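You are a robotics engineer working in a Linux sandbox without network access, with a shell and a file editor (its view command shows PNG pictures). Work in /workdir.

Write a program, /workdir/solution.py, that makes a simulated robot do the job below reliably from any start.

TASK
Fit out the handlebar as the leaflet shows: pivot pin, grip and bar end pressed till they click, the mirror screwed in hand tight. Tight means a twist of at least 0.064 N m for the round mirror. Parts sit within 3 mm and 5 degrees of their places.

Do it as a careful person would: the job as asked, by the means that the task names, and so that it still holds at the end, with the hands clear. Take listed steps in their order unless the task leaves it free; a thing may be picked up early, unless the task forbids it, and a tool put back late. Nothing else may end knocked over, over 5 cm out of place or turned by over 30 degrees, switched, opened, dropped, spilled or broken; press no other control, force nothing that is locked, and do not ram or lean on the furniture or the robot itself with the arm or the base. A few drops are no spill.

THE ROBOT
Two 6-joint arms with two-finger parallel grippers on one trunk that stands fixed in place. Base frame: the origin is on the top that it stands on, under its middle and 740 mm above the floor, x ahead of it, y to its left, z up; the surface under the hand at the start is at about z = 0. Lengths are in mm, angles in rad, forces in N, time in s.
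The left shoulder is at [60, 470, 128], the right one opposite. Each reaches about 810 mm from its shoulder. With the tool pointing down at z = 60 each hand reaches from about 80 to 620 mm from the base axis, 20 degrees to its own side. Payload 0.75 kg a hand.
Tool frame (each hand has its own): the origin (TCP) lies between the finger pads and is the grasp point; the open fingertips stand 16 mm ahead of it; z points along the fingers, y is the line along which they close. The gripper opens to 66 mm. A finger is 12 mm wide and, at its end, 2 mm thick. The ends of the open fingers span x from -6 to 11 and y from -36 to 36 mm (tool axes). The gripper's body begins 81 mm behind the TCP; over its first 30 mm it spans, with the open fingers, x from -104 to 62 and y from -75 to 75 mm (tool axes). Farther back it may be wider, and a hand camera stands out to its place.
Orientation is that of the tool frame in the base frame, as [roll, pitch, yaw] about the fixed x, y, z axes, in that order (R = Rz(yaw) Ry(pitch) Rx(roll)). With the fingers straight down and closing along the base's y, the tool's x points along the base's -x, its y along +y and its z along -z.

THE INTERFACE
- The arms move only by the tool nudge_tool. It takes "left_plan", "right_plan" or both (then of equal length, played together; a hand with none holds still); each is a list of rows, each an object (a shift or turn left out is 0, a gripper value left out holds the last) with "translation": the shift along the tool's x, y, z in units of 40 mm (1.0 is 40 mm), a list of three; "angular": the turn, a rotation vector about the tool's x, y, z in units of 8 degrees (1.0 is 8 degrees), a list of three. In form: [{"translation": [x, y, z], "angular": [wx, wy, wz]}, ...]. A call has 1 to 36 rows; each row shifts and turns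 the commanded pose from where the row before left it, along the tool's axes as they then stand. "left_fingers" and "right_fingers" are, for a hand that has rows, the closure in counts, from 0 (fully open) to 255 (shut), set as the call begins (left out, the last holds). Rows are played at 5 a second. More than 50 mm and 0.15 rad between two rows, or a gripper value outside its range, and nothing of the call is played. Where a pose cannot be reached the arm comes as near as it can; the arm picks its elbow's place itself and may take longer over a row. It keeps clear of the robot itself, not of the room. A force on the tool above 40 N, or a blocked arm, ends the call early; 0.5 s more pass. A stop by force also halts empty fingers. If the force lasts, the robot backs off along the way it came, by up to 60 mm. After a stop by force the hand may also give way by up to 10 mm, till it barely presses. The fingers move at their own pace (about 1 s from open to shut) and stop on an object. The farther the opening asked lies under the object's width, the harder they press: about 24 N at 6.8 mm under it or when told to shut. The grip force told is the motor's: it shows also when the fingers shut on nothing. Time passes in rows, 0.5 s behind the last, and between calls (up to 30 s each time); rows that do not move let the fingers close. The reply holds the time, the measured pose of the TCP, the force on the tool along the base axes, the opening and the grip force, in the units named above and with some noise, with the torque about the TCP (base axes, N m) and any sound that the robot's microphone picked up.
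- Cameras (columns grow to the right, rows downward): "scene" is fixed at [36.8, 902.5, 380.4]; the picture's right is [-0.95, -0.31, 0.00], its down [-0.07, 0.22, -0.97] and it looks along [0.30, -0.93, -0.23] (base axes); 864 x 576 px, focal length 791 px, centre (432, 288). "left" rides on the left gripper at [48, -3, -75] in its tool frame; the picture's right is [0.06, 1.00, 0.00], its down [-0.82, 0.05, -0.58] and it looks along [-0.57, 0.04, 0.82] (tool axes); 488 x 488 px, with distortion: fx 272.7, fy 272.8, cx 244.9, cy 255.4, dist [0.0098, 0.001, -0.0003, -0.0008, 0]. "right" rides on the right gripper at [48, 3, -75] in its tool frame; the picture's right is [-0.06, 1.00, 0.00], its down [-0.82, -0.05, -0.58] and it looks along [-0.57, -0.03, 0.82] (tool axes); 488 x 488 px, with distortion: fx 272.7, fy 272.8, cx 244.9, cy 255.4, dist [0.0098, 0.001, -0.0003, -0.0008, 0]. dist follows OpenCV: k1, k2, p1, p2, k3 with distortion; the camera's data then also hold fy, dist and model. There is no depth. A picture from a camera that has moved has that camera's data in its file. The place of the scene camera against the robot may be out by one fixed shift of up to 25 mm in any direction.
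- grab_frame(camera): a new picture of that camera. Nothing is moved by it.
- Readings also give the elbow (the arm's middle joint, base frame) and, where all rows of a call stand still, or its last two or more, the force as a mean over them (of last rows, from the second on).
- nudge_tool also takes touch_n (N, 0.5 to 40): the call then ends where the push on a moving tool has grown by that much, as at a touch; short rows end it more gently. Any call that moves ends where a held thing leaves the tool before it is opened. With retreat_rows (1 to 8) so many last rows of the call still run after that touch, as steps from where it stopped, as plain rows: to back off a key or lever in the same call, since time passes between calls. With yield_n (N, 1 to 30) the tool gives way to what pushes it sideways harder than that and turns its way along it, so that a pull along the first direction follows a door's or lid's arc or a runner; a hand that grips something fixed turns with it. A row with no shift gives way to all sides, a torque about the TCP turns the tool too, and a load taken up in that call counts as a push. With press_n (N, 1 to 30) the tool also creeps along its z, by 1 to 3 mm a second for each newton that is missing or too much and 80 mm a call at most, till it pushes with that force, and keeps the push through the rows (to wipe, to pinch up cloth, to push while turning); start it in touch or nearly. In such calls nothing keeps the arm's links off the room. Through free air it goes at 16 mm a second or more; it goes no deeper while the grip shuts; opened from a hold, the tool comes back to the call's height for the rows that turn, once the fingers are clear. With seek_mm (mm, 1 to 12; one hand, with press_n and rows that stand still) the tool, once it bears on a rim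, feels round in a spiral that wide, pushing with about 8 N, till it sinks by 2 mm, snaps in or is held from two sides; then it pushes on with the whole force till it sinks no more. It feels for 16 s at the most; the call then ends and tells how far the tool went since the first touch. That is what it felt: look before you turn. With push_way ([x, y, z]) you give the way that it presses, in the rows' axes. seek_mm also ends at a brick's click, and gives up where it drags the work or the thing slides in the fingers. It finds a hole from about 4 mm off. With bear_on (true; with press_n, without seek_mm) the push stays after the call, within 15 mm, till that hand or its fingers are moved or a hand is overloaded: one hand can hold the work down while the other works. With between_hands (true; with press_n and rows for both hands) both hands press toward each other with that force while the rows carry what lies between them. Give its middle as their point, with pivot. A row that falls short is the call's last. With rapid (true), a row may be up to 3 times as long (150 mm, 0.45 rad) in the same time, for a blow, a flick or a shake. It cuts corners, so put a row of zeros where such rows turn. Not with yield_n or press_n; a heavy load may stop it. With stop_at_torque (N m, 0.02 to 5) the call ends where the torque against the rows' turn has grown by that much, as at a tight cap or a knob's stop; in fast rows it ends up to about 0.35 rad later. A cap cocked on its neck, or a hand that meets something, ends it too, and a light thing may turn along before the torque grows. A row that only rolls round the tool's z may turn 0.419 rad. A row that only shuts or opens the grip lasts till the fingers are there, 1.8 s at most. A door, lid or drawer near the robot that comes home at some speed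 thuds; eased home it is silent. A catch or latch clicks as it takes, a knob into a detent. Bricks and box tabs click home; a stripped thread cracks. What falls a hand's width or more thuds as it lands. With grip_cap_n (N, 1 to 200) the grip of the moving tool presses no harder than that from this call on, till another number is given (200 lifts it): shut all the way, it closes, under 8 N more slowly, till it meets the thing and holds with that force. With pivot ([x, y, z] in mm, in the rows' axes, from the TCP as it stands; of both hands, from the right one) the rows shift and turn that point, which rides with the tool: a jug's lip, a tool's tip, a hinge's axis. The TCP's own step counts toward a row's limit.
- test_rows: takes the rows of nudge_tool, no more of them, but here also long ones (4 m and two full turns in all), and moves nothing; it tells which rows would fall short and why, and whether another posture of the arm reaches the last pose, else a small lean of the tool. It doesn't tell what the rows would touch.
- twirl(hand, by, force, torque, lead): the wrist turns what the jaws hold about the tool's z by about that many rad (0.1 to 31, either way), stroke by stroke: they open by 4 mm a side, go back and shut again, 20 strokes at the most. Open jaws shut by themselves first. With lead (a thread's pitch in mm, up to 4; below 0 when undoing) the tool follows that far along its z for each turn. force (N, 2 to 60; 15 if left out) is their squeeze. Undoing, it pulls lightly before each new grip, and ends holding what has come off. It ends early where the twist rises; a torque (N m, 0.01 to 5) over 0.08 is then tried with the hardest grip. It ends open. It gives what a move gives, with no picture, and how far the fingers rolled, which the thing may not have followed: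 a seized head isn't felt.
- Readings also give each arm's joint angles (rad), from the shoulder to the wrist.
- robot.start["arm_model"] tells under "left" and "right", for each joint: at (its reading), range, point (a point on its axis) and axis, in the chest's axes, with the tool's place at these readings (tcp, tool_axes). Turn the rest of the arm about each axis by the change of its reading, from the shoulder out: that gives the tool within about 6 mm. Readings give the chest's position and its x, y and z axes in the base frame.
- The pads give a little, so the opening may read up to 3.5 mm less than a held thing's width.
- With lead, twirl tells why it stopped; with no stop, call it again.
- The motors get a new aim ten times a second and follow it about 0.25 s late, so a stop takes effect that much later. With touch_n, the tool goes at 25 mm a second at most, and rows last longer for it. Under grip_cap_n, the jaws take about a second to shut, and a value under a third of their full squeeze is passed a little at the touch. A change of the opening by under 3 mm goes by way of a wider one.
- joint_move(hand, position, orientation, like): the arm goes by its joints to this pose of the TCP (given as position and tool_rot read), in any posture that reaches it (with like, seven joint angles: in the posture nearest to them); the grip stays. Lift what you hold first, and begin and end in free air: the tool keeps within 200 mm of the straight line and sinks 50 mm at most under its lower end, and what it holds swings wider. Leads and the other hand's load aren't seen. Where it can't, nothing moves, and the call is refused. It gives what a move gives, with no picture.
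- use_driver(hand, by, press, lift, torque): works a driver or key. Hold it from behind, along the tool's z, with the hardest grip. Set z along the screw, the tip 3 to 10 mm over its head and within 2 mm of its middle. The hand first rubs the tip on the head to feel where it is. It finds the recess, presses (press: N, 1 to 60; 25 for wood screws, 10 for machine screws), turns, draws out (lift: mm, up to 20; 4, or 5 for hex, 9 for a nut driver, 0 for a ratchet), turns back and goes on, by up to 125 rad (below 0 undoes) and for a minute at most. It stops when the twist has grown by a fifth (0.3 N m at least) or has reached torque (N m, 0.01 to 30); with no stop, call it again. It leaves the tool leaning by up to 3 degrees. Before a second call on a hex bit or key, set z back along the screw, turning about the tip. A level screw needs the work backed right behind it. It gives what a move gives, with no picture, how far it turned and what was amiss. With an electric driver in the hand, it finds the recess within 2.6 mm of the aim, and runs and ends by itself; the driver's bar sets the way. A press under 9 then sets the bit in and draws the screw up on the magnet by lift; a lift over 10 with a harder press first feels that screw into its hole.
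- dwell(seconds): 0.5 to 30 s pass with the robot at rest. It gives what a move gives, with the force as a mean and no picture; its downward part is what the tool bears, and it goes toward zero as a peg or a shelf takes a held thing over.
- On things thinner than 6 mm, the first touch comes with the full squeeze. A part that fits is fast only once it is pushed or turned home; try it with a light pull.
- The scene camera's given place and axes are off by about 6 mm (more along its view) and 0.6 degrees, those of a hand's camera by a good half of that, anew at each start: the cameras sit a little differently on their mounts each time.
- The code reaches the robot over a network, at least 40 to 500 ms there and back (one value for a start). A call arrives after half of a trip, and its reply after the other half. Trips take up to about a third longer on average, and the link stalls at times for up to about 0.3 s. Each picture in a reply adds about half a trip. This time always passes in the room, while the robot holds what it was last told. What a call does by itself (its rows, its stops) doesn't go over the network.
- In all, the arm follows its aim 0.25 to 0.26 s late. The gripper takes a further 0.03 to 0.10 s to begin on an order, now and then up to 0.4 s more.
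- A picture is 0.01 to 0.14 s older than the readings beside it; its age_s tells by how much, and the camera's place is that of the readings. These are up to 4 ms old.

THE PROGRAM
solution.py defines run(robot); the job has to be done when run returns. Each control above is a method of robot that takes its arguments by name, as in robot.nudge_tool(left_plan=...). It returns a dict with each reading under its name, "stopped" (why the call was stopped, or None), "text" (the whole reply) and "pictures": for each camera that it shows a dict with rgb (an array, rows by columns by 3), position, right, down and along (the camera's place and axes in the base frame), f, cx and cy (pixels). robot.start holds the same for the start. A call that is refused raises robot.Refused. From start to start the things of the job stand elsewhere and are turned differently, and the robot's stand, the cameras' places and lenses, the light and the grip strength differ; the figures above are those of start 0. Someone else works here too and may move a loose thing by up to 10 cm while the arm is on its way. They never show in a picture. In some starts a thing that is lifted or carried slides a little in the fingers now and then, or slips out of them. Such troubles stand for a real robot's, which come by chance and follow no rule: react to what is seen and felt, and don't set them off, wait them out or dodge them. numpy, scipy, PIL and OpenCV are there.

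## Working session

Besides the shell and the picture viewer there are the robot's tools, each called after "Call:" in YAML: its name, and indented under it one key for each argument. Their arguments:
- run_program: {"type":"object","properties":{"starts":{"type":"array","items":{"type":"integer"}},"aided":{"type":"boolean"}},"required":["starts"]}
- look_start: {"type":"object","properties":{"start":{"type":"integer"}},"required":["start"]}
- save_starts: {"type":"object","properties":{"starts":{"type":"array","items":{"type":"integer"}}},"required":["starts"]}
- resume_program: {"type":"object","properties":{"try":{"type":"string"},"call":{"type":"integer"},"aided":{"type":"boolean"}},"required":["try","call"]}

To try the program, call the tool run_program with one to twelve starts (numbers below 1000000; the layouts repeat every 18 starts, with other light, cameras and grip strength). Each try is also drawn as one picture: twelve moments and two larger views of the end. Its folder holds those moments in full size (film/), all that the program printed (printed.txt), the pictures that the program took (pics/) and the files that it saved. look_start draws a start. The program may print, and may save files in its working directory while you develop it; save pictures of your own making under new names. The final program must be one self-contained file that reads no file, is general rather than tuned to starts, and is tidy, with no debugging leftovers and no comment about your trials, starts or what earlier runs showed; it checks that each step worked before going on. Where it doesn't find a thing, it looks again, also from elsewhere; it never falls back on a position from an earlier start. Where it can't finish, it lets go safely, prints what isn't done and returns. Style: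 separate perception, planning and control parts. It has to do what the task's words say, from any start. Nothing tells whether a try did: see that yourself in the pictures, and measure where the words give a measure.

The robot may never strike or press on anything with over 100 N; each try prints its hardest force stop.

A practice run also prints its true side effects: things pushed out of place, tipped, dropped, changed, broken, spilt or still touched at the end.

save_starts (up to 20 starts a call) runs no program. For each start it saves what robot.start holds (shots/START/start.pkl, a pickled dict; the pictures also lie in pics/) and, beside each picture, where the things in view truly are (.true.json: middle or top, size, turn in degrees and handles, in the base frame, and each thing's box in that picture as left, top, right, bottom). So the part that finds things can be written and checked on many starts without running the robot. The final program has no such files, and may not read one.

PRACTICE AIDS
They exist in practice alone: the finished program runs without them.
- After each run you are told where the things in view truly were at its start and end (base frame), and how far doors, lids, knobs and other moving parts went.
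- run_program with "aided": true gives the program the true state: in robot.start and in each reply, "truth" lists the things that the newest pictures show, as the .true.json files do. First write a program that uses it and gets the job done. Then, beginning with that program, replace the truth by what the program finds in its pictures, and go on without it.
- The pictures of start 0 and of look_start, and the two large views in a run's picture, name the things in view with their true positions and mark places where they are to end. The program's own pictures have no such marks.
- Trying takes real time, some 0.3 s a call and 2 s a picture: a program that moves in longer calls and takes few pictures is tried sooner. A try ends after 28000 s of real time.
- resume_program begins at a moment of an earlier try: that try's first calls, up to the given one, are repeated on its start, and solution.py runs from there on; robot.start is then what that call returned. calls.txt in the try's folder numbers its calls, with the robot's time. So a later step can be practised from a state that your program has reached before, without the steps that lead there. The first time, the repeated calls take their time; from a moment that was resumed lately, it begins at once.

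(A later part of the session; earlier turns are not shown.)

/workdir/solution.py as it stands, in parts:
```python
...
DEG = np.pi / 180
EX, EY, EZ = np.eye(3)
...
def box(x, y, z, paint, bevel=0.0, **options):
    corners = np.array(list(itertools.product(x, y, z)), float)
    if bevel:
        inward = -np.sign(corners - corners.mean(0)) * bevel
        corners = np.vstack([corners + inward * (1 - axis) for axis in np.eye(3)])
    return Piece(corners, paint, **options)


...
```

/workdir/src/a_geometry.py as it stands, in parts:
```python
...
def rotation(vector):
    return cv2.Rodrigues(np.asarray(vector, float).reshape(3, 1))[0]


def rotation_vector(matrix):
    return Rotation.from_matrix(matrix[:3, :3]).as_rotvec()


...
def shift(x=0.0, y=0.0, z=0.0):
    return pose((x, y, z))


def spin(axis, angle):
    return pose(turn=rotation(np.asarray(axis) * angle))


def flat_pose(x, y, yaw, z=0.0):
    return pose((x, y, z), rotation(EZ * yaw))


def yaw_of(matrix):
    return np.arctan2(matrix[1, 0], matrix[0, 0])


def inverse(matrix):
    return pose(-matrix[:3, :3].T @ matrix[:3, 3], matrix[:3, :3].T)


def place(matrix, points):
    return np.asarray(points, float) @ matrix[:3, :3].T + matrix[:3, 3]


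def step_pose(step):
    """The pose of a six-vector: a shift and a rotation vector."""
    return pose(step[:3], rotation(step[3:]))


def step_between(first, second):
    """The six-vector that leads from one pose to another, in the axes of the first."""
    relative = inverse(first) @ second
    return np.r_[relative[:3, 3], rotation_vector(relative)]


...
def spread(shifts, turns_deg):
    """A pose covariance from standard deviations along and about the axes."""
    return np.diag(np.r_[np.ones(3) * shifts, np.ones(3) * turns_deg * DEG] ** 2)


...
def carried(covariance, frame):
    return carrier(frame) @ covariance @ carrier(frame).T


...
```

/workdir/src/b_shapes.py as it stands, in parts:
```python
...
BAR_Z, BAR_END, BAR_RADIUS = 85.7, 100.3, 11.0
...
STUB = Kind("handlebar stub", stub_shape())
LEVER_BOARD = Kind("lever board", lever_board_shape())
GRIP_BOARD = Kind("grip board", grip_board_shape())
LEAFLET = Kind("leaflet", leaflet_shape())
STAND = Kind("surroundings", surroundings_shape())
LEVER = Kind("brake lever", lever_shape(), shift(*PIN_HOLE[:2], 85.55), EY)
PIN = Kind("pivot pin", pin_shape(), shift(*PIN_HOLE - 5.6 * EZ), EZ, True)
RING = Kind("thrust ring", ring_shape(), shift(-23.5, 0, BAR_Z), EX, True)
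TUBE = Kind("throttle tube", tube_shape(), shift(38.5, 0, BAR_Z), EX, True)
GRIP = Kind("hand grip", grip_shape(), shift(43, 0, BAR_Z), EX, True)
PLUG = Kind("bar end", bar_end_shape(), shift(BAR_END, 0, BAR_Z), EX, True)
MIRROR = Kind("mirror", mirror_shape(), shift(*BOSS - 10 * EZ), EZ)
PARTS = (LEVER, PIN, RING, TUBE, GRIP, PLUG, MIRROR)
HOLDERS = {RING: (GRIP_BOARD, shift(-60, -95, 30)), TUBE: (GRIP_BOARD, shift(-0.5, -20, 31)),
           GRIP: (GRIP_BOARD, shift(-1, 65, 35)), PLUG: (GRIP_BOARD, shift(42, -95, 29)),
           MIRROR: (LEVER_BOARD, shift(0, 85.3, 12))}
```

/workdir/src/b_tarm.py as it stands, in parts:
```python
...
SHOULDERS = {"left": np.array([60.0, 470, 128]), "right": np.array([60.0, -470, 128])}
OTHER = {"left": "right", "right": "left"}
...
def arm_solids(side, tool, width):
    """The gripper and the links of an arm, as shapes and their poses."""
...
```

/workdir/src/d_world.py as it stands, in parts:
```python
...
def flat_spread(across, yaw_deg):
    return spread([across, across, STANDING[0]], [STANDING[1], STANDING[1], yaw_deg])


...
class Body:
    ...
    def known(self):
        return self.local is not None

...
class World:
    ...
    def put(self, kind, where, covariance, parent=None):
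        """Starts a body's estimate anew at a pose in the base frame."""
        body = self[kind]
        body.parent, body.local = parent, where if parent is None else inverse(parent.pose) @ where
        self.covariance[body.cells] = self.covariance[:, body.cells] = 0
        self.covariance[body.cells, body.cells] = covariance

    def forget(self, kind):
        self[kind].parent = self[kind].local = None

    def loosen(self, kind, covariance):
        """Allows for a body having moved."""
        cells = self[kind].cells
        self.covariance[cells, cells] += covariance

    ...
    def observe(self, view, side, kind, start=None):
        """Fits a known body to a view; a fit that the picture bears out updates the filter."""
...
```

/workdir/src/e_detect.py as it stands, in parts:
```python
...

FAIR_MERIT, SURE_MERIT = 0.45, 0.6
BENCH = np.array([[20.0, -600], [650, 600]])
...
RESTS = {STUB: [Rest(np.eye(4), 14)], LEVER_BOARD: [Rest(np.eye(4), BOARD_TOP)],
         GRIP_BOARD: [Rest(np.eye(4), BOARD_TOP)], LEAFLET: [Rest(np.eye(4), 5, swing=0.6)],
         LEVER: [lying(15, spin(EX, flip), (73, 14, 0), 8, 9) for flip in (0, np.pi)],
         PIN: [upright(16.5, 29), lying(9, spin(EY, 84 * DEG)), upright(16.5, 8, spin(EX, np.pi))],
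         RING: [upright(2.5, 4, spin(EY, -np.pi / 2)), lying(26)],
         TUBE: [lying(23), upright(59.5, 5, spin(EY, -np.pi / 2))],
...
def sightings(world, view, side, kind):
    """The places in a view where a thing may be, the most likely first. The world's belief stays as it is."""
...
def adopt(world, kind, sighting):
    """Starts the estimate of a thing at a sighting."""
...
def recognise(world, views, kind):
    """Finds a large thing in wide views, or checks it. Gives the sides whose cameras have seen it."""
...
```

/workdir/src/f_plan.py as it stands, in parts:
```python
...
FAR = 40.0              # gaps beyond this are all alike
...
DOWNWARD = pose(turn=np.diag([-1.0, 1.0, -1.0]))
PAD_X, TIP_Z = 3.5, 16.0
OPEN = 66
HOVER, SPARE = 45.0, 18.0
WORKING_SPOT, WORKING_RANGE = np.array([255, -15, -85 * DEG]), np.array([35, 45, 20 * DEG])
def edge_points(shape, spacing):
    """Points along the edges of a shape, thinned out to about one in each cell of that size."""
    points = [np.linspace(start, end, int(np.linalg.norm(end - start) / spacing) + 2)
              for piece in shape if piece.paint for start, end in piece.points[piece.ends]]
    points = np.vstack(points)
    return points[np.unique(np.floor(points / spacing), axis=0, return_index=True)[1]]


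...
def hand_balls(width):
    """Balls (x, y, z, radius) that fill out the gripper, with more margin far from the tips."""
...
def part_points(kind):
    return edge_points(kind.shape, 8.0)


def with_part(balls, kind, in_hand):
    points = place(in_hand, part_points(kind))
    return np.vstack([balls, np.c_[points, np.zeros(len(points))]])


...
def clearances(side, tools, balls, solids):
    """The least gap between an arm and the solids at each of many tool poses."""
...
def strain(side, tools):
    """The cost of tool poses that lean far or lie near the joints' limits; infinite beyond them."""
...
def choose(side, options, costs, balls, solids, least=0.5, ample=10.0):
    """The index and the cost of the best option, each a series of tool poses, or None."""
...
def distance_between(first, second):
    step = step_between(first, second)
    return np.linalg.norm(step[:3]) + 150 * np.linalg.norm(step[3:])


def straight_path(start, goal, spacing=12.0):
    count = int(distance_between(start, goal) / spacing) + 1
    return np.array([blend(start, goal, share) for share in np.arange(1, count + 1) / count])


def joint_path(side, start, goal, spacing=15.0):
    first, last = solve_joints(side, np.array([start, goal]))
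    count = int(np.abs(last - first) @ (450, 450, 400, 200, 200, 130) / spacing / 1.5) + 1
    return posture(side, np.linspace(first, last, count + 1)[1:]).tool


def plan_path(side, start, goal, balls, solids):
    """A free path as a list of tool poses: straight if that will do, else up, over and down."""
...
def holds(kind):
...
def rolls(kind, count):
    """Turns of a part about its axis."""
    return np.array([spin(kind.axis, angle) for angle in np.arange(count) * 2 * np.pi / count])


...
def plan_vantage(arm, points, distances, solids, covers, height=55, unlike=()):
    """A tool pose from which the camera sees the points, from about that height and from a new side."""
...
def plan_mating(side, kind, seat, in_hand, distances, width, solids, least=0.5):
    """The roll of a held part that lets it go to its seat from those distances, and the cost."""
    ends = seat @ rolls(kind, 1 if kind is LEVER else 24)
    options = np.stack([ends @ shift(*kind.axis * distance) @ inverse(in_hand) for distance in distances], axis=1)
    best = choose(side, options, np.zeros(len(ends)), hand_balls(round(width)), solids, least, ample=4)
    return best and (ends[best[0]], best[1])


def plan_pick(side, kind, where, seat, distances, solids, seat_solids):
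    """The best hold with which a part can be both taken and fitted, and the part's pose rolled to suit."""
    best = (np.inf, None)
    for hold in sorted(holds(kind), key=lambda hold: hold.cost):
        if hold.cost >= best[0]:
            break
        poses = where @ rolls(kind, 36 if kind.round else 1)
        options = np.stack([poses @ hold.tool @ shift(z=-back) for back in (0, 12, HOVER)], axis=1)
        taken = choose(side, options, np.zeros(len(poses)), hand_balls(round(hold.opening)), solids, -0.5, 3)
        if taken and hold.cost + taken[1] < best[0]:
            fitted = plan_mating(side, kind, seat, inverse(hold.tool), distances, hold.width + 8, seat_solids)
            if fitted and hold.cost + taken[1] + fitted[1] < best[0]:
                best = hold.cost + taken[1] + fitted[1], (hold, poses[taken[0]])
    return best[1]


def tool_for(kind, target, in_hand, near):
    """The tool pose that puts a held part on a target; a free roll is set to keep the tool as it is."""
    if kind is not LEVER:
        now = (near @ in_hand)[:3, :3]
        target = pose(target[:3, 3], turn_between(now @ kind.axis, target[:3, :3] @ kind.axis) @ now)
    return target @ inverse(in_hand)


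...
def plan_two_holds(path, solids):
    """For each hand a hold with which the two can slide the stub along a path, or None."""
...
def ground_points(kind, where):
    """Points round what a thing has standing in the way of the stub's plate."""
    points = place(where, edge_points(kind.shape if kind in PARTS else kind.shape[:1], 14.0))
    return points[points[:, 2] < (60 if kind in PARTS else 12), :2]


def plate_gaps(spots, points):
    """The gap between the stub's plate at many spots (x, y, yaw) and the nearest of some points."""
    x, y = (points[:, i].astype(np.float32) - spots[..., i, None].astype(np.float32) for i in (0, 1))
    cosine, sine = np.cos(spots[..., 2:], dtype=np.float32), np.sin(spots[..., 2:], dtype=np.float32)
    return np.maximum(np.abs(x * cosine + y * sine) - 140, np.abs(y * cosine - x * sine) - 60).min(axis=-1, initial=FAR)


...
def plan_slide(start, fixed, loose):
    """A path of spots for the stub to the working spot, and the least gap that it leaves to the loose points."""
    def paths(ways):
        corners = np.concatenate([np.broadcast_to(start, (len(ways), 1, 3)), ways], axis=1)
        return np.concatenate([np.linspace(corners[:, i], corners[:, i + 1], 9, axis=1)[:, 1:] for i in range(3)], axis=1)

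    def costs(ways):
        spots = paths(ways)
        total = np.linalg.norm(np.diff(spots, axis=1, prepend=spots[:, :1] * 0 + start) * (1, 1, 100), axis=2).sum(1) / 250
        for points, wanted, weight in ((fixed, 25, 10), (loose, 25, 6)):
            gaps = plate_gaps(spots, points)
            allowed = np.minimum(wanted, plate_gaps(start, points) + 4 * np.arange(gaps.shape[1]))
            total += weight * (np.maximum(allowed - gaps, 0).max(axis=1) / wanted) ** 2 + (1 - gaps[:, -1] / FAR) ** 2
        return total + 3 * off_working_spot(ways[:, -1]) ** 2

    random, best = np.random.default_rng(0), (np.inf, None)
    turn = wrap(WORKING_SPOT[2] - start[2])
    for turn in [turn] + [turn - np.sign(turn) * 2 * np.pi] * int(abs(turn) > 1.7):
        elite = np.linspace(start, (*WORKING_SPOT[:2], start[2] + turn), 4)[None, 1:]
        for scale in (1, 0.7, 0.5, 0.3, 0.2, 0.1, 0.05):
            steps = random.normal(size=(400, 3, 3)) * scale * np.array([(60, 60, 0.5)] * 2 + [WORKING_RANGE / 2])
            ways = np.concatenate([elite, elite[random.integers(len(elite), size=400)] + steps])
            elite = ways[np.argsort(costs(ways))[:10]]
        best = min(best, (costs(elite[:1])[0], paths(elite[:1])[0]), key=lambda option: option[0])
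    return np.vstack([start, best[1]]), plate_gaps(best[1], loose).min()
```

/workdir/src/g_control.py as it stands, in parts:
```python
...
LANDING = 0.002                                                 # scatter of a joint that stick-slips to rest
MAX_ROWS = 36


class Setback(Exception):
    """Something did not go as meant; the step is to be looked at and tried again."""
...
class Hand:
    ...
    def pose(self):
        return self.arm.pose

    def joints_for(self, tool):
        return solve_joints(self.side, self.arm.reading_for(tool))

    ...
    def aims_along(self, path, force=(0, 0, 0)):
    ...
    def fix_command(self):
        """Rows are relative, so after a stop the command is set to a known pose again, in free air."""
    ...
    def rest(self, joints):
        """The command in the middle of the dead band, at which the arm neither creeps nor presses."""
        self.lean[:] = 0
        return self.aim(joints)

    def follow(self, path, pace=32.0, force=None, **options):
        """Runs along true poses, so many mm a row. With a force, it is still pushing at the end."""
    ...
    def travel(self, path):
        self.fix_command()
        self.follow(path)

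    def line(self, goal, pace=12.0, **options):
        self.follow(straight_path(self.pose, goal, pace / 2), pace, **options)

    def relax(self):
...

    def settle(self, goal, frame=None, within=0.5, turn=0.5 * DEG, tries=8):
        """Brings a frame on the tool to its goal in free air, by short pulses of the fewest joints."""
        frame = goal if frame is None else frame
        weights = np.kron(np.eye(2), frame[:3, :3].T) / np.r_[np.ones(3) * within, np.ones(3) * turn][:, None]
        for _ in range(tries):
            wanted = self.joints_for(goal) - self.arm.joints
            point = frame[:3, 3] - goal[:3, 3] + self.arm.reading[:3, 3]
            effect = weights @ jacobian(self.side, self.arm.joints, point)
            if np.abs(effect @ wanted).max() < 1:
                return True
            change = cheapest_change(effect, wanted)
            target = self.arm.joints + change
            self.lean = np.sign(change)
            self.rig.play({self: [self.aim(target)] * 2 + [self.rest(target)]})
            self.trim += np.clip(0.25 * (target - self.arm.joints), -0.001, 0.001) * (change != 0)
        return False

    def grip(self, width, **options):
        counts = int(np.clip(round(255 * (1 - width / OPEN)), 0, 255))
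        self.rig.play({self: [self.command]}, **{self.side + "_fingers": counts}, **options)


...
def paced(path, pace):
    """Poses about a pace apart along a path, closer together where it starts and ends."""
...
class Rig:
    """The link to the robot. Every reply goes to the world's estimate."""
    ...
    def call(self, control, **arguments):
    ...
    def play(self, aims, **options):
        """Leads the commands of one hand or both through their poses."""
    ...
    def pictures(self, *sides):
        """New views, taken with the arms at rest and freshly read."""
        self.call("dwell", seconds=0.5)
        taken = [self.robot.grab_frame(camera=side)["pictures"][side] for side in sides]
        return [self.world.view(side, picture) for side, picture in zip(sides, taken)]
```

View /tmp/s.png

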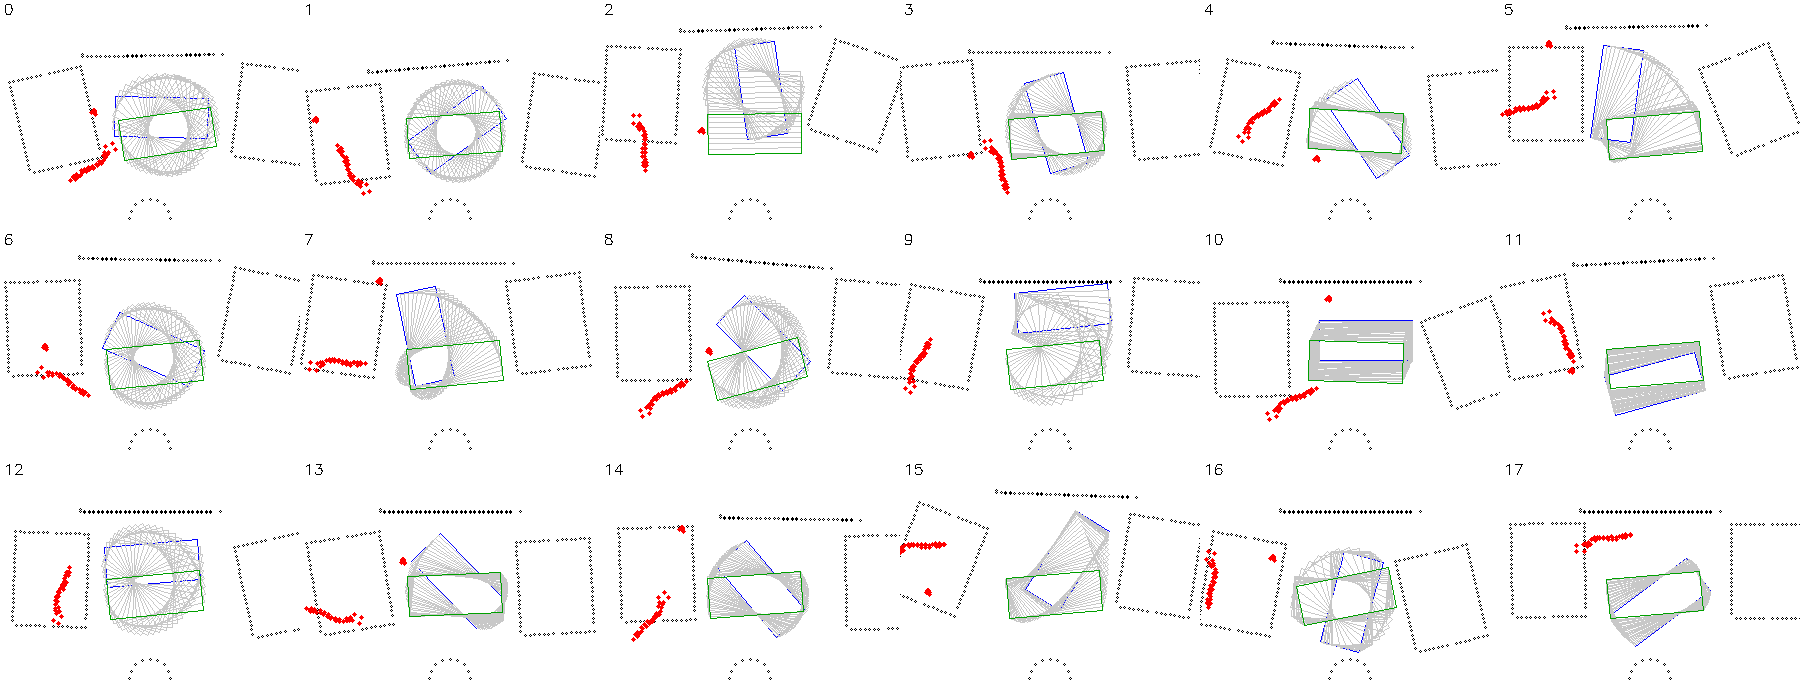

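```bash
cd /workdir; cp src/h_skills.py dev/old_h_skills.txt; python - <<'EOF'
p='src/f_plan.py'; s=open(p).read()
s=s.replace(".min(axis=-1, initial=FAR)",".min(axis=-1, initial=60)").replace("+ (1 - gaps[:, -1] / FAR) ** 2","+ 2 * (1 - gaps[:, -1] / 60) ** 2")
s=s.replace('''    points = place(where, edge_points(kind.shape if kind in PARTS else kind.shape[:1], 14.0))
''','''    points = place(where, edge_points(kind.shape if kind in PARTS else kind.shape[:1], 14.0))
''')
s=s.replace('''    """A path of spots for the stub to the working spot, and the least gap that it leaves to the loose points."""''','''    """A path of spots for the stub to the working spot, clear of fixed and of loose points."""''')
s=s.replace("    return np.vstack([start, best[1]]), plate_gaps(best[1], loose).min()\n","    return np.vstack([start, best[1]])\n")
s=s.replace('''        taken = choose(side, options, np.zeros(len(poses)), hand_balls(round(hold.opening)), solids, -0.5, 3)''','''        taken = choose(side, options, np.zeros(len(poses)), hand_balls(round(hold.opening)), solids, -1, 3)''')
s+='''def plan_lay_down(side, kind, in_hand, width, solids):
    """A tool pose that rests a held part on free mat, or None."""
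    resting = [rest.pose for rest in RESTS[kind] if rest.swing or kind is RING]
    resting = np.array([where @ roll for where in resting for roll in rolls(kind, 12 if kind.round else 1)])
    resting[:, 2, 3] -= [place(where, part_points(kind))[:, 2].min() - 1 for where in resting]
    spots = [flat_pose(x, y, yaw) for x in range(130, 500, 60) for y in range(-420, 421, 60) for yaw in np.arange(8) * np.pi / 4]
    tools = (np.array(spots)[:, None] @ resting @ inverse(in_hand)).reshape(-1, 4, 4)
    costs = np.linalg.norm(tools[:, :2, 3] - (300, 0.3 * SHOULDERS[side][1]), axis=1) / 300
    costs[tools[:, 2, 2] > -0.55] = np.inf
    lifted = [(shape, shift(z=20) @ where) for shape, where in solids]
    tools = tools[np.argsort(costs + strain(side, tools))[:1500]]
    roomy = clearances(side, shift(z=20) @ tools, with_part(hand_balls(round(width) + 14), kind, in_hand), lifted) > 15
    best = roomy.any() and choose(side, tools[roomy, None], np.arange(roomy.sum()) / 500, hand_balls(round(width)), solids, -1, 3)
    return tools[roomy][best[0]] if best else None


'''
open(p,'w').write(s)

p='src/g_control.py'; s=open(p).read()
s=s.replace('''        self.fix_command()
        self.follow(path)
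''','''        self.trim *= 0.5
        self.fix_command()
        self.follow(path)
''')
s=s.replace('''    def grip(self, width, **options):
        counts = int(np.clip(round(255 * (1 - width / OPEN)), 0, 255))
        self.rig.play({self: [self.command]}, **{self.side + "_fingers": counts}, **options)
''','''    def grip(self, width, cap=FULL_GRIP):
        counts = int(np.clip(round(255 * (1 - width / OPEN)), 0, 255))
        self.rig.play({self: [self.command]}, **{self.side + "_fingers": counts}, grip_cap_n=cap)
''').replace("MAX_ROWS = 36\n","MAX_ROWS = 36\nFULL_GRIP = 200\n")
s=s.replace('''        return [self.world.view(side, picture) for side, picture in zip(sides, taken)]''','''        return {side: self.world.view(side, picture) for side, picture in zip(sides, taken)}''')
s=s.replace("within=0.5, turn=0.5 * DEG, tries=8","within=0.7, turn=DEG, tries=4")
open(p,'w').write(s)
EOF
cat > src/h_skills.py <<'EOF'
# ======================================================================================
# Skills: moving about, looking, taking and letting go
# ======================================================================================

FIXTURES = (GRIP_BOARD, LEVER_BOARD, STUB, LEAFLET)
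UNEXPLORED = [box((100, 700), (-520, 520), (0, 190), "mat"), box((560, 700), (-340, 300), (0, 270), "mat")]
SURVEY = ((310, 290, 285, -0.6, 20), (265, 185, 260, -1.1, 10))     # x, y, z, yaw and tilt of the left hand
SEARCH_SPOTS = np.array([(x, y, 10.0) for x in (140, 320, 500) for y in range(-475, 476, 190)])


def overhead(side, x, y, z, yaw, tilt_deg):
    """A tool pose high over the bench, given for the left hand and mirrored for the right."""
    sign = np.sign(SHOULDERS[side][1])
    return flat_pose(x, y * sign, yaw * sign, z) @ spin(EY, tilt_deg * DEG) @ DOWNWARD


def parking(side):
    return overhead(side, 300, 380, 280, -0.4, 0)


def nearer_side(point):
    return "left" if point[1] > 0 else "right"


class Moving:
    """Collision-free moves of the hands."""

    def __init__(self, robot):
        self.rig = Rig(robot)
        self.world, self.hands = self.rig.world, self.rig.hands

    def held(self, side):
        return [kind for kind in PARTS if self.world[kind].parent is self.world.arms[side]]

    def obstacles(self, side, *without):
        unexplored = [(UNEXPLORED, np.eye(4))] * (not all(self.world[kind].known for kind in FIXTURES))
        return self.world.solids((*without, *self.held(side))) + self.world.arms[OTHER[side]].solids() + unexplored

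    def way_to(self, side, goal):
        hand = self.hands[side]
        balls = hand_balls(round(hand.arm.width))
        for kind in self.held(side):
            balls = with_part(balls, kind, self.world[kind].local)
        return plan_path(side, hand.pose, goal, balls, self.obstacles(side))

    def travel(self, side, goal, make_way=True):
        """Moves a hand through free air; the other hand makes way if it has to."""
        path = self.way_to(side, goal)
        aside = not path and make_way and self.way_to(OTHER[side], parking(OTHER[side]))
        if aside:
            self.hands[OTHER[side]].travel(aside)
            path = self.way_to(side, goal)
        if not path:
            raise Setback(f"no free way for the {side} hand")
        self.hands[side].travel(path)

    def park(self, side):
        if distance_between(self.hands[side].pose, parking(side)) > 30:
            self.travel(side, parking(side))


class Looking(Moving):
    """Finding things and keeping track of them."""

    def look(self, sides, *kinds):
        """Takes pictures and refits the fixtures and these things; tells whether the things were all seen."""
        views = self.rig.pictures(*sides)
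        seen = {kind for kind in (STUB, LEVER_BOARD, GRIP_BOARD, *kinds) for side, view in views.items()
                if self.world.observe(view, side, kind).taken}
        return seen >= set(kinds)

    def go_to_see(self, side, points, distances, without=(), reserved=(), **options):
        """Takes a hand's camera to where it sees the points; False if there is no such place."""
        covers = [*self.world.solids((*without, STAND)), *self.world.arms[OTHER[side]].solids(), *reserved]
        goal = plan_vantage(self.world.arms[side], np.array(points), distances, [*self.obstacles(side), *reserved],
                            covers, **options)
        if goal is not None:
            self.travel(side, goal)
        return goal is not None

    def go_to_study(self, side, kind, **options):
        points = place(self.world[kind].pose, part_points(kind))
        return self.go_to_see(side, points[::len(points) // 24 + 1], (170, 200, 240), [kind], **options)

    def eye(self, side):
        arm = self.world.arms[side]
        return place(arm.pose, arm.mount[:3, 3])

    def survey(self):
        """Finds the fixtures, and has both cameras see the stub so that both arms agree on it."""
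        witnesses = set()
        for spot in SURVEY:
            for side in SHOULDERS:
                self.travel(side, overhead(side, *spot))
            views = self.rig.pictures(*SHOULDERS)
            witnesses |= {kind: recognise(self.world, views, kind) for kind in FIXTURES}[STUB]
        for spot in SEARCH_SPOTS[np.argsort(np.linalg.norm(SEARCH_SPOTS - (350, 0, 0), axis=1))]:
            if not all(self.world[kind].known for kind in FIXTURES):
                self.overview(nearer_side(spot), spot)
        if not all(self.world[kind].known for kind in FIXTURES):
            raise Setback("the stub, the boards and the leaflet were not all found")
        for side in sorted(set(SHOULDERS) - witnesses):
            self.check_stub(side)

    def overview(self, side, spot, **options):
        """Looks at a spot from high up and checks the fixtures; gives the views and what was seen."""
        if not self.go_to_see(side, [spot], (370, 330, 420), [STUB], **{"height": 75} | options):
            return {}, []
        views = self.rig.pictures(side)
        return views, [kind for kind in FIXTURES if recognise(self.world, views, kind)]

    def check_stub(self, side):
        """Sees the stub anew with one camera, also where it has been moved."""
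        self.park(OTHER[side])
        eyes = []
        for _ in range(3):
            if STUB in self.overview(side, self.world[STUB].pose[:3, 3], unlike=eyes)[1]:
                return
            eyes.append(self.eye(side))
        raise Setback("the stub is not seen")

    def find(self, kind, near):
        """Searches the bench for a part, from the nearest spots outward, from above and then aslant."""
        self.world.forget(kind)
        near = np.r_[np.clip(near[:2], BENCH[0] + 100, BENCH[1] - 100), 10]
        spots = [near, *SEARCH_SPOTS[np.argsort(np.linalg.norm(SEARCH_SPOTS - near, axis=1))]]
        decoys = []
        for height, spot in itertools.product((85, 50), spots):
            side = nearer_side(spot)
            if abs(spot[1]) < 200:
                self.park(OTHER[side])
            for view in self.overview(side, spot, height=height)[0].values():
                for sighting in sightings(self.world, view, side, kind)[:3]:
                    point = sighting.spot[:3, 3]
                    if sighting.merit > WEAK_MERIT and all(np.linalg.norm(point - decoy) > 25 for decoy in decoys):
                        if self.confirm(kind, sighting):
                            return
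                        decoys.append(point)
        raise Setback(f"the {kind.name} was not found")

    def confirm(self, kind, sighting):
        """Goes close to a sighting, and adopts the part if it is there."""
        point = sighting.spot[:3, 3] + EZ * sighting.rest.level
        side = nearer_side(point)
        self.world.put(kind, sighting.pose, spread(10, 10))
        reached = self.go_to_study(side, kind, height=75)
        self.world.forget(kind)
        if not reached:
            return False
        view = self.rig.pictures(side)[side]
        for fixture in (STUB, LEVER_BOARD, GRIP_BOARD):
            self.world.observe(view, side, fixture)
        found = sightings(self.world, view, side, kind)
        if found and found[0].merit >= FAIR_MERIT:
            adopt(self.world, kind, found[0])
        return self.world[kind].known

    def locate(self, side, kind):
        """Makes sure where a part lies: by a close look where it is believed to be, else by a search."""
        body, near = self.world[kind], self.last_seen[kind]
        eyes = []
        while body.known and len(eyes) < 2:
            self.world.loosen(kind, spread(1.5, 1))
            if self.go_to_study(side, kind, unlike=eyes) and self.look([side], kind):
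                return
            eyes.append(self.eye(side))
        self.find(kind, body.pose[:3, 3] if body.known else near)
        self.go_to_study(side, kind, height=45, unlike=[self.eye(side)])
        self.look([side], kind)

    @functools.cached_property
    def last_seen(self):
        return {kind: self.world[HOLDERS.get(kind, [LEVER_BOARD])[0]].pose[:3, 3] for kind in PARTS}


# How far from its seat each part first meets the stub, and where on the part that happens.
MOUTHS = {LEVER: (20.9, (2.5, -9, 0)), PIN: (22.1, (0, 0, -16.5)), RING: (126.3, (-2.5, 0, 0)),
          TUBE: (121.3, (-59.5, 0, 0)), GRIP: (114.0, (-59, 0, 0)), PLUG: (29.7, (-28, 0, 0)),
          MIRROR: (10.0, (0, 0, 0))}
STAGING = 22.0
SLIDING_FORCE = 9.0


class Handling(Looking):
    """Taking parts, letting them go, and sliding the stub."""

    def seat(self, kind):
        return self.world[STUB].pose @ kind.seat

    def offset(self, kind):
        """How far a part is from its seat along its axis, and how far its leading end is off that axis."""
        tip = np.array(MOUTHS[kind][1])
        miss = place(inverse(self.seat(kind)) @ self.world[kind].pose, tip) - tip
        return miss @ kind.axis, miss - (miss @ kind.axis) * kind.axis

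    def slant(self, kind):
        """The angle between a part and its seat."""
        turn = inverse(self.seat(kind)) @ self.world[kind].pose
        if kind is LEVER:
            return np.linalg.norm(rotation_vector(turn))
        return np.arccos(np.clip(kind.axis @ turn[:3, :3] @ kind.axis, -1, 1))

    def entered(self, kind):
        distance, aside = self.offset(kind)
        return -6 < distance < MOUTHS[kind][0] - 3.5 and np.linalg.norm(aside) < 6 and self.slant(kind) < 20 * DEG

    def way_in(self, kind):
        """The distances from the seat at which the hand has to be clear."""
        mouth = MOUTHS[kind][0]
        return (8.0 if kind is RING else 1.5), mouth, mouth + STAGING

    def hover(self, side, kind):
        """Puts the open hand over a part; gives the hold and the tool pose for it."""
        body = self.world[kind]
        for _ in range(3):
            seen = body.pose
            plan = plan_pick(side, kind, seen, self.seat(kind), self.way_in(kind),
                             self.world.solids([kind]), self.world.solids([kind]))
            if plan is None:
                raise Setback(f"no way to take the {kind.name}")
            hold, rolled = plan
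            self.travel(side, rolled @ hold.tool @ shift(z=-HOVER))
            if not self.look([side], kind):
                raise Setback(f"the {kind.name} is not where it was")
            goal = body.pose @ inverse(seen) @ rolled @ hold.tool
            if distance_between(goal, rolled @ hold.tool) < 8:
                return hold, goal
        raise Setback(f"the {kind.name} does not stay put")

    def take(self, side, kind):
        hand = self.hands[side]
        hold, goal = self.hover(side, kind)
        if clearances(side, goal[None], hand_balls(OPEN), self.world.arms[OTHER[side]].solids(), False)[0] < 20:
            self.park(OTHER[side])
        hand.grip(hold.opening)
        hand.line(goal @ shift(z=-14))
        hand.settle(goal @ shift(z=-14), within=1.2, tries=3)
        hand.line(goal, pace=6)
        hand.settle(goal, within=0.9, tries=3)
        hand.grip(0)
        if abs(hand.arm.width - hold.width + 1) > 3.5:
            self.world.loosen(kind, spread(4, 4))
            hand.grip(hold.opening)
            hand.line(goal @ shift(z=-HOVER))
            raise Setback(f"the fingers missed the {kind.name}")
        pads = shift(PAD_X, 0, 10)
        slip = step_between(goal @ pads, hand.pose @ pads) * (1, 0, 1, kind is LEVER, 1, 0)
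        in_hand = inverse(hold.tool @ pads @ step_pose(slip) @ inverse(pads))
        self.world.put(kind, hand.pose @ in_hand, np.zeros((6, 6)), hand.arm)
        self.allow_slip(kind, 1.2, 2, firm=1)

    def allow_slip(self, kind, across, turn_deg, firm=0.3):
        """Allows for a held part having slid and turned between the pads."""
        doubt = spread([across, 0.4 * firm, across], [0.6 * turn_deg, turn_deg, 0.4 * turn_deg])
        self.world.loosen(kind, carried(doubt, shift(-PAD_X, 0, -10) @ self.world[kind].local))

    def let_go(self, side, kind, parent=None):
        """Opens the fingers a little, so that the part stays where it is."""
        hand = self.hands[side]
        hand.relax()
        self.last_seen[kind] = self.world[kind].pose[:3, 3]
        self.world.put(kind, self.world[kind].pose, spread(1.5, 2), parent)
        hand.grip(hand.arm.width + (26 if kind is MIRROR else 14))

    def draw_back(self, side, distance=HOVER):
        hand = self.hands[side]
        hand.line(hand.pose @ shift(z=-distance), pace=10)
        hand.grip(OPEN)

    def lay_down(self, side, kind):
        hand = self.hands[side]
        goal = plan_lay_down(side, kind, self.world[kind].local, hand.arm.width, self.world.solids([kind]))
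        if goal is None:
            raise Setback(f"no room to lay the {kind.name} down")
        self.travel(side, shift(z=35) @ goal)
        hand.line(goal, pace=6)
        self.let_go(side, kind)
        self.draw_back(side)
        self.world.loosen(kind, spread(4, 4))

    def stub_spot(self):
        where = self.world[STUB].pose
        return np.r_[where[:2, 3], yaw_of(where)]

    def arrange_stub(self):
        """Slides the stub to where both arms can work on it, in as few holds as will do."""
        for _ in range(6):
            mast = place(rolls(PIN, 24)[:, :3, :3] @ (62 * EX), np.eye(4)) if False else rolls(PIN, 24)[:, :2, 0] * 62
            fixed = [ground_points(kind, self.world[kind].pose) for kind in (LEVER_BOARD, GRIP_BOARD, LEAFLET)]
            loose = [ground_points(kind, self.world[kind].pose) for kind in PARTS
                     if self.world[kind].known and self.world[kind].parent is None]
            spots = plan_slide(self.stub_spot(), np.vstack([mast, *fixed]), np.vstack([mast, *loose]))
            if np.linalg.norm((spots[-1] - spots[0]) / WORKING_RANGE) < 0.7:
                return
            path = [flat_pose(*spot) for spot in spots]
            solids = self.world.solids([STUB, *(kind for kind in PARTS if self.world[kind].parent is self.world[STUB])])
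            for count in range(len(path), 2, -2):
                chosen = plan_two_holds(path[:count], solids)
                if chosen:
                    self.slide_stub(path[:count], chosen)
                    break
            else:
                raise Setback("no way to hold the stub")
        raise Setback("the stub does not get to its working spot")

    def slide_stub(self, path, chosen):
        stub = self.world[STUB]
        for index, (side, hold) in enumerate(chosen.items()):
            self.travel(side, stub.pose @ hold.tool @ shift(z=-HOVER), make_way=index == 0)
        if not self.look(list(chosen), STUB) or distance_between(stub.pose, path[0]) > 15:
            raise Setback("the stub is not where it was")
        for side, hold in chosen.items():
            self.hands[side].line(stub.pose @ hold.tool)
            self.hands[side].settle(stub.pose @ hold.tool, within=1.5, turn=1.5 * DEG, tries=2)
        path = paced(path, 7)
        try:
            for side in chosen:
                self.hands[side].grip(0)
            aims = {}
            for side, hold in chosen.items():
                hand, tools = self.hands[side], np.array([stub.pose, *path]) @ hold.tool
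                ways = np.gradient(tools[:, :3, 3], axis=0) * (1, 1, 0)
                aims[hand] = [hand.aims_along([tool], SLIDING_FORCE * way / max(np.linalg.norm(way), 3))[0]
                              for tool, way in zip(tools, ways)]
            self.rig.play(aims)
        finally:
            post, bar = (self.hands[side].pose @ inverse(hold.tool) for side, hold in chosen.items())
            post, bar = place(post, (-121, 0, 84)), place(bar, (55, 0, BAR_Z))
            yaw = np.arctan2(*(bar - post)[1::-1])
            self.world.put(STUB, flat_pose(*post[:2], yaw) @ shift(121), flat_spread(6, 3))
            self.rig.play({hand: [hand.rest(hand.arm.joints)] for hand in self.hands.values()})
            for side in chosen:
                self.hands[side].grip(OPEN)
            for side in chosen:
                self.hands[side].line(self.hands[side].pose @ shift(z=-HOVER))
        if not self.look(list(chosen), STUB):
            raise Setback("the stub is not where it was slid to")


EOF
sed -i 's/            mast = place(rolls(PIN, 24).*$/            mast = rolls(PIN, 24)[:, :2, 0] * 62/' src/h_skills.py
cat > src/i_fitting.py <<'EOF'
# ======================================================================================
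# Skills: fitting the parts
# ======================================================================================

CLICKING = (PIN, GRIP, PLUG)
PRESS_LIMITS = {LEVER: 4, PIN: 24, RING: 8, TUBE: 10, GRIP: 24, PLUG: 28}       # N
WRIST_SWING = 2.75
SCREW_GRIP, TIGHT_TWIST = 16.0, 0.2     # N and N m


def across(kind, angle):
    """A direction square to a part's axis, in the axes of its seat."""
    return rotation(kind.axis * angle) @ np.roll(kind.axis, 1)


class Fitting(Handling):
    """Bringing a held part to its seat."""

    def tool_at(self, side, kind, distance, aside=(0, 0, 0)):
        target = self.seat(kind) @ shift(*kind.axis * distance + aside)
        return tool_for(kind, target, self.world[kind].local, self.hands[side].pose)

    def push(self, kind, force):
        return -force * self.seat(kind)[:3, :3] @ kind.axis

    def advance(self, side, kind, distance, force=0.0, aside=(0, 0, 0), pace=4.0):
        """Moves a held part along its axis, pushing with a force; gives how far from its seat it got."""
        self.hands[side].line(self.tool_at(side, kind, distance, aside), pace, force=self.push(kind, force))
        return self.offset(kind)[0]

    def watch(self, side, kind):
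        """Refits a held part with both cameras, allowing for more and more slip."""
        for slip in (0.3, 4, 12):
            self.allow_slip(kind, slip, 1.5 * slip)
            if self.look([side, OTHER[side]], kind):
                return
        raise Setback(f"the {kind.name} is not seen in the hand")

    def post_observer(self, side, kind):
        """Puts the free hand's camera where it sees a part go in, clear of the working hand."""
        hand, (mouth, tip) = self.hands[side], MOUTHS[kind]
        around = np.vstack([np.eye(3), -np.eye(3)]) * 14
        points = place(self.seat(kind), tip + kind.axis * (mouth + 12) + around)
        tools = [self.tool_at(side, kind, distance) for distance in np.linspace(0, mouth, int(mouth / 50) + 2)]
        tools = tools[0] @ rolls(kind, 8) if kind is MIRROR else tools + [tools[0] @ shift(z=-HOVER)]
        stroke = [solid for tool in tools for solid in arm_solids(side, tool, hand.arm.width)[:2]]
        if not self.go_to_see(OTHER[side], points, (130, 160, 200, 250), [kind], stroke, height=25,
                              unlike=[self.eye(side)]):
            self.park(OTHER[side])

    def present(self, side, kind):
        """Brings a held part before its seat, where the cameras of both hands see it."""
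        hand = self.hands[side]
        for _ in range(3):
            in_hand = self.world[kind].local
            plan = plan_mating(side, kind, self.seat(kind), in_hand, self.way_in(kind), hand.arm.width + 8,
                               self.world.solids([kind]), least=-2.5)
            if plan is None:
                self.lay_down(side, kind)
                raise Setback(f"the {kind.name} cannot be fitted as it is held")
            goal = plan[0] @ shift(*kind.axis * self.way_in(kind)[2]) @ inverse(in_hand)
            self.travel(side, goal @ spin(EZ, (kind is MIRROR) * (-WRIST_SWING - hand.joints_for(goal)[5])))
            self.post_observer(side, kind)
            self.allow_slip(kind, 2, 3)
            self.watch(side, kind)
            if distance_between(in_hand, self.world[kind].local) < 25:
                return

    def line_up(self, side, kind, aside):
        """Sets the part's leading end a little before the mouth, that far off the axis."""
        hand, (mouth, tip) = self.hands[side], MOUTHS[kind]
        for _ in range(3):
            far = self.offset(kind)[0] > mouth + 12 or np.linalg.norm(self.offset(kind)[1] - aside) > 3
            goal = self.tool_at(side, kind, mouth + (9 if far else 3), aside)
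            if distance_between(hand.pose, goal) > 4:
                hand.line(goal, pace=6)
            if not far:
                hand.settle(goal, self.seat(kind) @ shift(*tip + kind.axis * mouth), 0.55 + kind.axis)
            self.watch(side, kind)
            if not far and np.linalg.norm(self.offset(kind)[1] - aside) < 0.9:
                return

    def wiggle(self, side, kind, aside):
        """Feels round for the mouth under a light push."""
        distance = self.offset(kind)[0] - 1
        angles = np.linspace(0, 5 * np.pi, 22)
        path = [self.tool_at(side, kind, distance, aside + across(kind, angle) * (1 + angle / 5)) for angle in angles]
        hand = self.hands[side]
        self.rig.play({hand: hand.aims_along([*path, self.tool_at(side, kind, distance)], self.push(kind, 2.5))})

    def enter(self, side, kind):
        """Gets the part's leading end in, by tries round the spot where the mouth is seen."""
        mouth = MOUTHS[kind][0]
        for attempt in range(5):
            aside = across(kind, attempt * np.pi / 2) * 1.4 * (attempt > 0)
            self.line_up(side, kind, aside)
            if self.advance(side, kind, mouth - 5, 1.5, aside) > mouth - 3.5:
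                self.wiggle(side, kind, aside)
                self.advance(side, kind, mouth - 6, 2.5)
            self.allow_slip(kind, 1, 1)
            self.watch(side, kind)
            if self.entered(kind):
                return
            self.advance(side, kind, mouth + 5)
        raise Setback(f"the {kind.name} does not go in")

    def drive(self, side, kind):
        """Pushes an entered part home, harder wherever it sticks, till it clicks or stops."""
        end, force = self.way_in(kind)[0] if kind is RING else 0, 2.0
        distance = self.offset(kind)[0]
        while force <= PRESS_LIMITS[kind] and distance > -6:
            stride = 3 if force > 4 else 16 if distance > 45 else 7
            goal = max(distance - stride, end - 0.5)
            before, distance = distance, self.advance(side, kind, goal, force, pace=stride / 2)
            if "snap" in self.rig.heard or kind not in CLICKING and distance < end + 0.8:
                return
            if before - distance < 1:
                force += 2 if kind is LEVER else 4
            elif distance > 6:
                force = max(force - 2, 2)

    def tap_ring(self, side):
        """Pushes the ring the last of its way with the fingers narrowed to either side of the bar."""
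        hand, seat, width = self.hands[side], self.seat(RING), 27
        back = inverse(seat)
        for_fingers = place(back @ hand.pose, hand_balls(width)[:, :3])
        lead = for_fingers[np.linalg.norm(for_fingers[:, 1:], axis=1) < 18.5, 0].min() - 2.5
        start, centred = hand.pose, shift(0, *-place(back @ hand.pose, (PAD_X, 0, 10))[1:] * (1, 0))
        before, home = (seat @ shift(distance - lead) @ back @ start for distance in (self.offset(RING)[0] + 7, -0.5))
        hand.line(before, pace=6)
        hand.grip(width)
        hand.line(home, pace=3, force=self.push(RING, 2.5))
        hand.line(seat @ shift(6) @ back @ home, pace=6)
        hand.grip(50)
        self.world.put(RING, seat @ shift(1), spread([2.5, 1, 1], 2), self.world[STUB])

    def turn_mirror(self, side, angle, force=0.0):
        """Turns the held mirror clockwise about the boss, a little at a time; True once it is tight."""
        hand, seat = self.hands[side], self.seat(MIRROR)
        start, width = self.tool_at(side, MIRROR, self.offset(MIRROR)[0]), hand.arm.width
        marks = np.linspace(0, angle, int(angle / (0.3 if self.offset(MIRROR)[0] < 1.3 else 0.8)) + 2)
        for first, last in zip(marks, marks[1:]):
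            hand.follow([seat @ spin(EZ, -turn) @ inverse(seat) @ start for turn in np.linspace(first, last, 5)],
                        pace=28, force=self.push(MIRROR, force))
            if abs(hand.arm.torque[2]) > TIGHT_TWIST or hand.arm.width > width + 2:
                return True
        return False

    def regrip_mirror(self, side):
        """Lets the mirror stand, turns the wrist back over it and takes it again."""
        hand, body = self.hands[side], self.world[MIRROR]
        self.let_go(side, MIRROR, self.world[STUB])
        over = shift(z=62)
        hold = min(holds(MIRROR), key=lambda hold: abs(hand.joints_for(body.pose @ hold.tool)[5] + 1.3))
        above = over @ hand.pose
        hand.follow([*straight_path(hand.pose, above), *joint_path(side, above, over @ body.pose @ hold.tool)], pace=28)
        self.stand_mirror()
        if not (self.look([side, OTHER[side]], MIRROR) and self.entered(MIRROR)):
            raise Setback("the mirror does not stand in the boss")
        hand.line(body.pose @ hold.tool)
        hand.grip(0, SCREW_GRIP)
        if abs(hand.arm.width - hold.width) > 3.5:
            raise Setback("the fingers missed the mirror")
        self.world.put(MIRROR, body.pose, spread(1, 1), hand.arm)

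    def stand_mirror(self):
        """Takes the mirror to be upright in the boss, as deep and turned as far as it was last known."""
        seat = self.seat(MIRROR)
        turn = spin(EZ, yaw_of(inverse(seat) @ self.world[MIRROR].pose))
        self.world.put(MIRROR, seat @ shift(z=self.offset(MIRROR)[0]) @ turn, spread([0.5, 0.5, 1.2], [1, 1, 5]),
                       self.world[STUB])

    def screw_in(self, side):
        hand = self.hands[side]
        for stroke in range(16):
            if self.turn_mirror(side, WRIST_SWING - hand.arm.joints[5], 0 if stroke else 3):
                self.rig.heard += "tight"
                return
            self.regrip_mirror(side)
        raise Setback("the mirror does not get tight")


# ======================================================================================
# The job
# ======================================================================================

WORKERS = {LEVER: "left", PIN: "left", RING: "right", TUBE: "right", GRIP: "right", PLUG: "right", MIRROR: "left"}
TRIES = 6


class Job(Fitting):
    def __init__(self, robot):
        super().__init__(robot)
        self.fast = set()       # the parts that have clicked or are tight

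    def find_loose_parts(self):
        for kind in (LEVER, PIN):
            if not self.world[kind].known:
                self.find(kind, self.last_seen[kind])

    def prepare_stub(self):
        self.arrange_stub()

    def fitted(self, kind):
        distance, aside = self.offset(kind)
        placed = abs(distance) < 2.2 and np.linalg.norm(aside) < 2.5 and self.slant(kind) < 5 * DEG
        return kind in self.fast and self.entered(kind) or placed and kind not in (*CLICKING, MIRROR)

    def fit(self, kind):
        side, hand = WORKERS[kind], self.hands[WORKERS[kind]]
        if not self.held(side):
            self.locate(side, kind)
            if self.fitted(kind):
                return
            self.take(side, kind)
            if not self.entered(kind):
                hand.line(shift(z=35) @ hand.pose, pace=8)
        self.rig.heard = ""
        if not self.entered(kind):
            self.present(side, kind)
            self.enter(side, kind)
        if kind is MIRROR:
            self.screw_in(side)
        else:
            self.drive(side, kind)
        if "snap" in self.rig.heard or "tight" in self.rig.heard:
            self.fast.add(kind)
        self.let_go(side, kind, self.world[STUB])
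        if kind is RING:
            self.tap_ring(side)
        self.draw_back(side, 62 if kind is MIRROR else HOVER)
        self.world.loosen(kind, spread(2 * kind.axis, 0))
        if not (self.look([side, OTHER[side]], kind) and self.fitted(kind)):
            raise Setback(f"the {kind.name} is not home")

    def recover(self):
        """Brings the hands and the belief back into a state from which a step can start again."""
        self.rig.call("dwell", seconds=1.5)
        for side, hand in self.hands.items():
            for kind in self.held(side):
                if hand.arm.width < 0.5 * holds(kind)[0].width:
                    self.last_seen[kind] = self.world[kind].pose[:3, 3]
                    self.world.forget(kind)
                elif not self.entered(kind):
                    self.advance(side, kind, self.way_in(kind)[2]) if self.near_seat(kind) else hand.relax()
            if not self.held(side) and hand.arm.width < OPEN - 3:
                hand.grip(hand.arm.width + 10)
                self.draw_back(side, 25)

    def near_seat(self, kind):
        distance, aside = self.offset(kind)
        return -6 < distance < self.way_in(kind)[2] and np.linalg.norm(aside) < 10

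    def attempt(self, name, step):
        for tried in range(TRIES):
            try:
                if tried:
                    self.recover()
                step()
                return True
            except Setback as setback:
                print(f"{name}: {setback}")
        return False

    def clear_hands(self):
        for side in SHOULDERS:
            for kind in self.held(side):
                if self.entered(kind):
                    self.let_go(side, kind, self.world[STUB])
                    self.draw_back(side)
                else:
                    self.lay_down(side, kind)
            self.park(side)

    def carry_out(self):
        steps = [("find the stub and the boards", self.survey), ("find the loose parts", self.find_loose_parts),
                 ("turn the stub to the arms", self.prepare_stub)]
        steps += [(f"fit the {kind.name}", functools.partial(self.fit, kind)) for kind in PARTS]
        while steps and self.attempt(*steps[0]):
            steps.pop(0)
        if not self.attempt("clear the hands", self.clear_hands):
            steps.append(("clear the hands", None))
        print("Not done: " + "; ".join(name for name, _ in steps) if steps else "The handlebar is fitted out.")


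def run(robot):
    Job(robot).carry_out()
EOF
python - <<'EOF'
p='/workdir/src/i_fitting.py'; s=open(p).read()
s=s.replace('''        start, centred = hand.pose, shift(0, *-place(back @ hand.pose, (PAD_X, 0, 10))[1:] * (1, 0))
''','''        start = hand.pose
''').replace("for_fingers","fingers")
open(p,'w').write(s)
p='/workdir/src/e_detect.py'; s=open(p).read()
s=s.replace("FAIR_MERIT, SURE_MERIT = 0.45, 0.6","WEAK_MERIT, FAIR_MERIT, SURE_MERIT = 0.33, 0.48, 0.6")
open(p,'w').write(s)
p='/workdir/src/h_skills.py'; s=open(p).read()
s=s.replace('''        if clearances(side, goal[None], hand_balls(OPEN), self.world.arms[OTHER[side]].solids(), False)[0] < 20:
            self.park(OTHER[side])
''','''        other = [(shape, shift(z=FAR) @ where) for shape, where in self.world.arms[OTHER[side]].solids()]
        if clearances(side, shift(z=FAR) @ goal[None], hand_balls(OPEN), other)[0] < 15:
            self.park(OTHER[side])
''')
open(p,'w').write(s)
EOF
```

```text
(no output)
```

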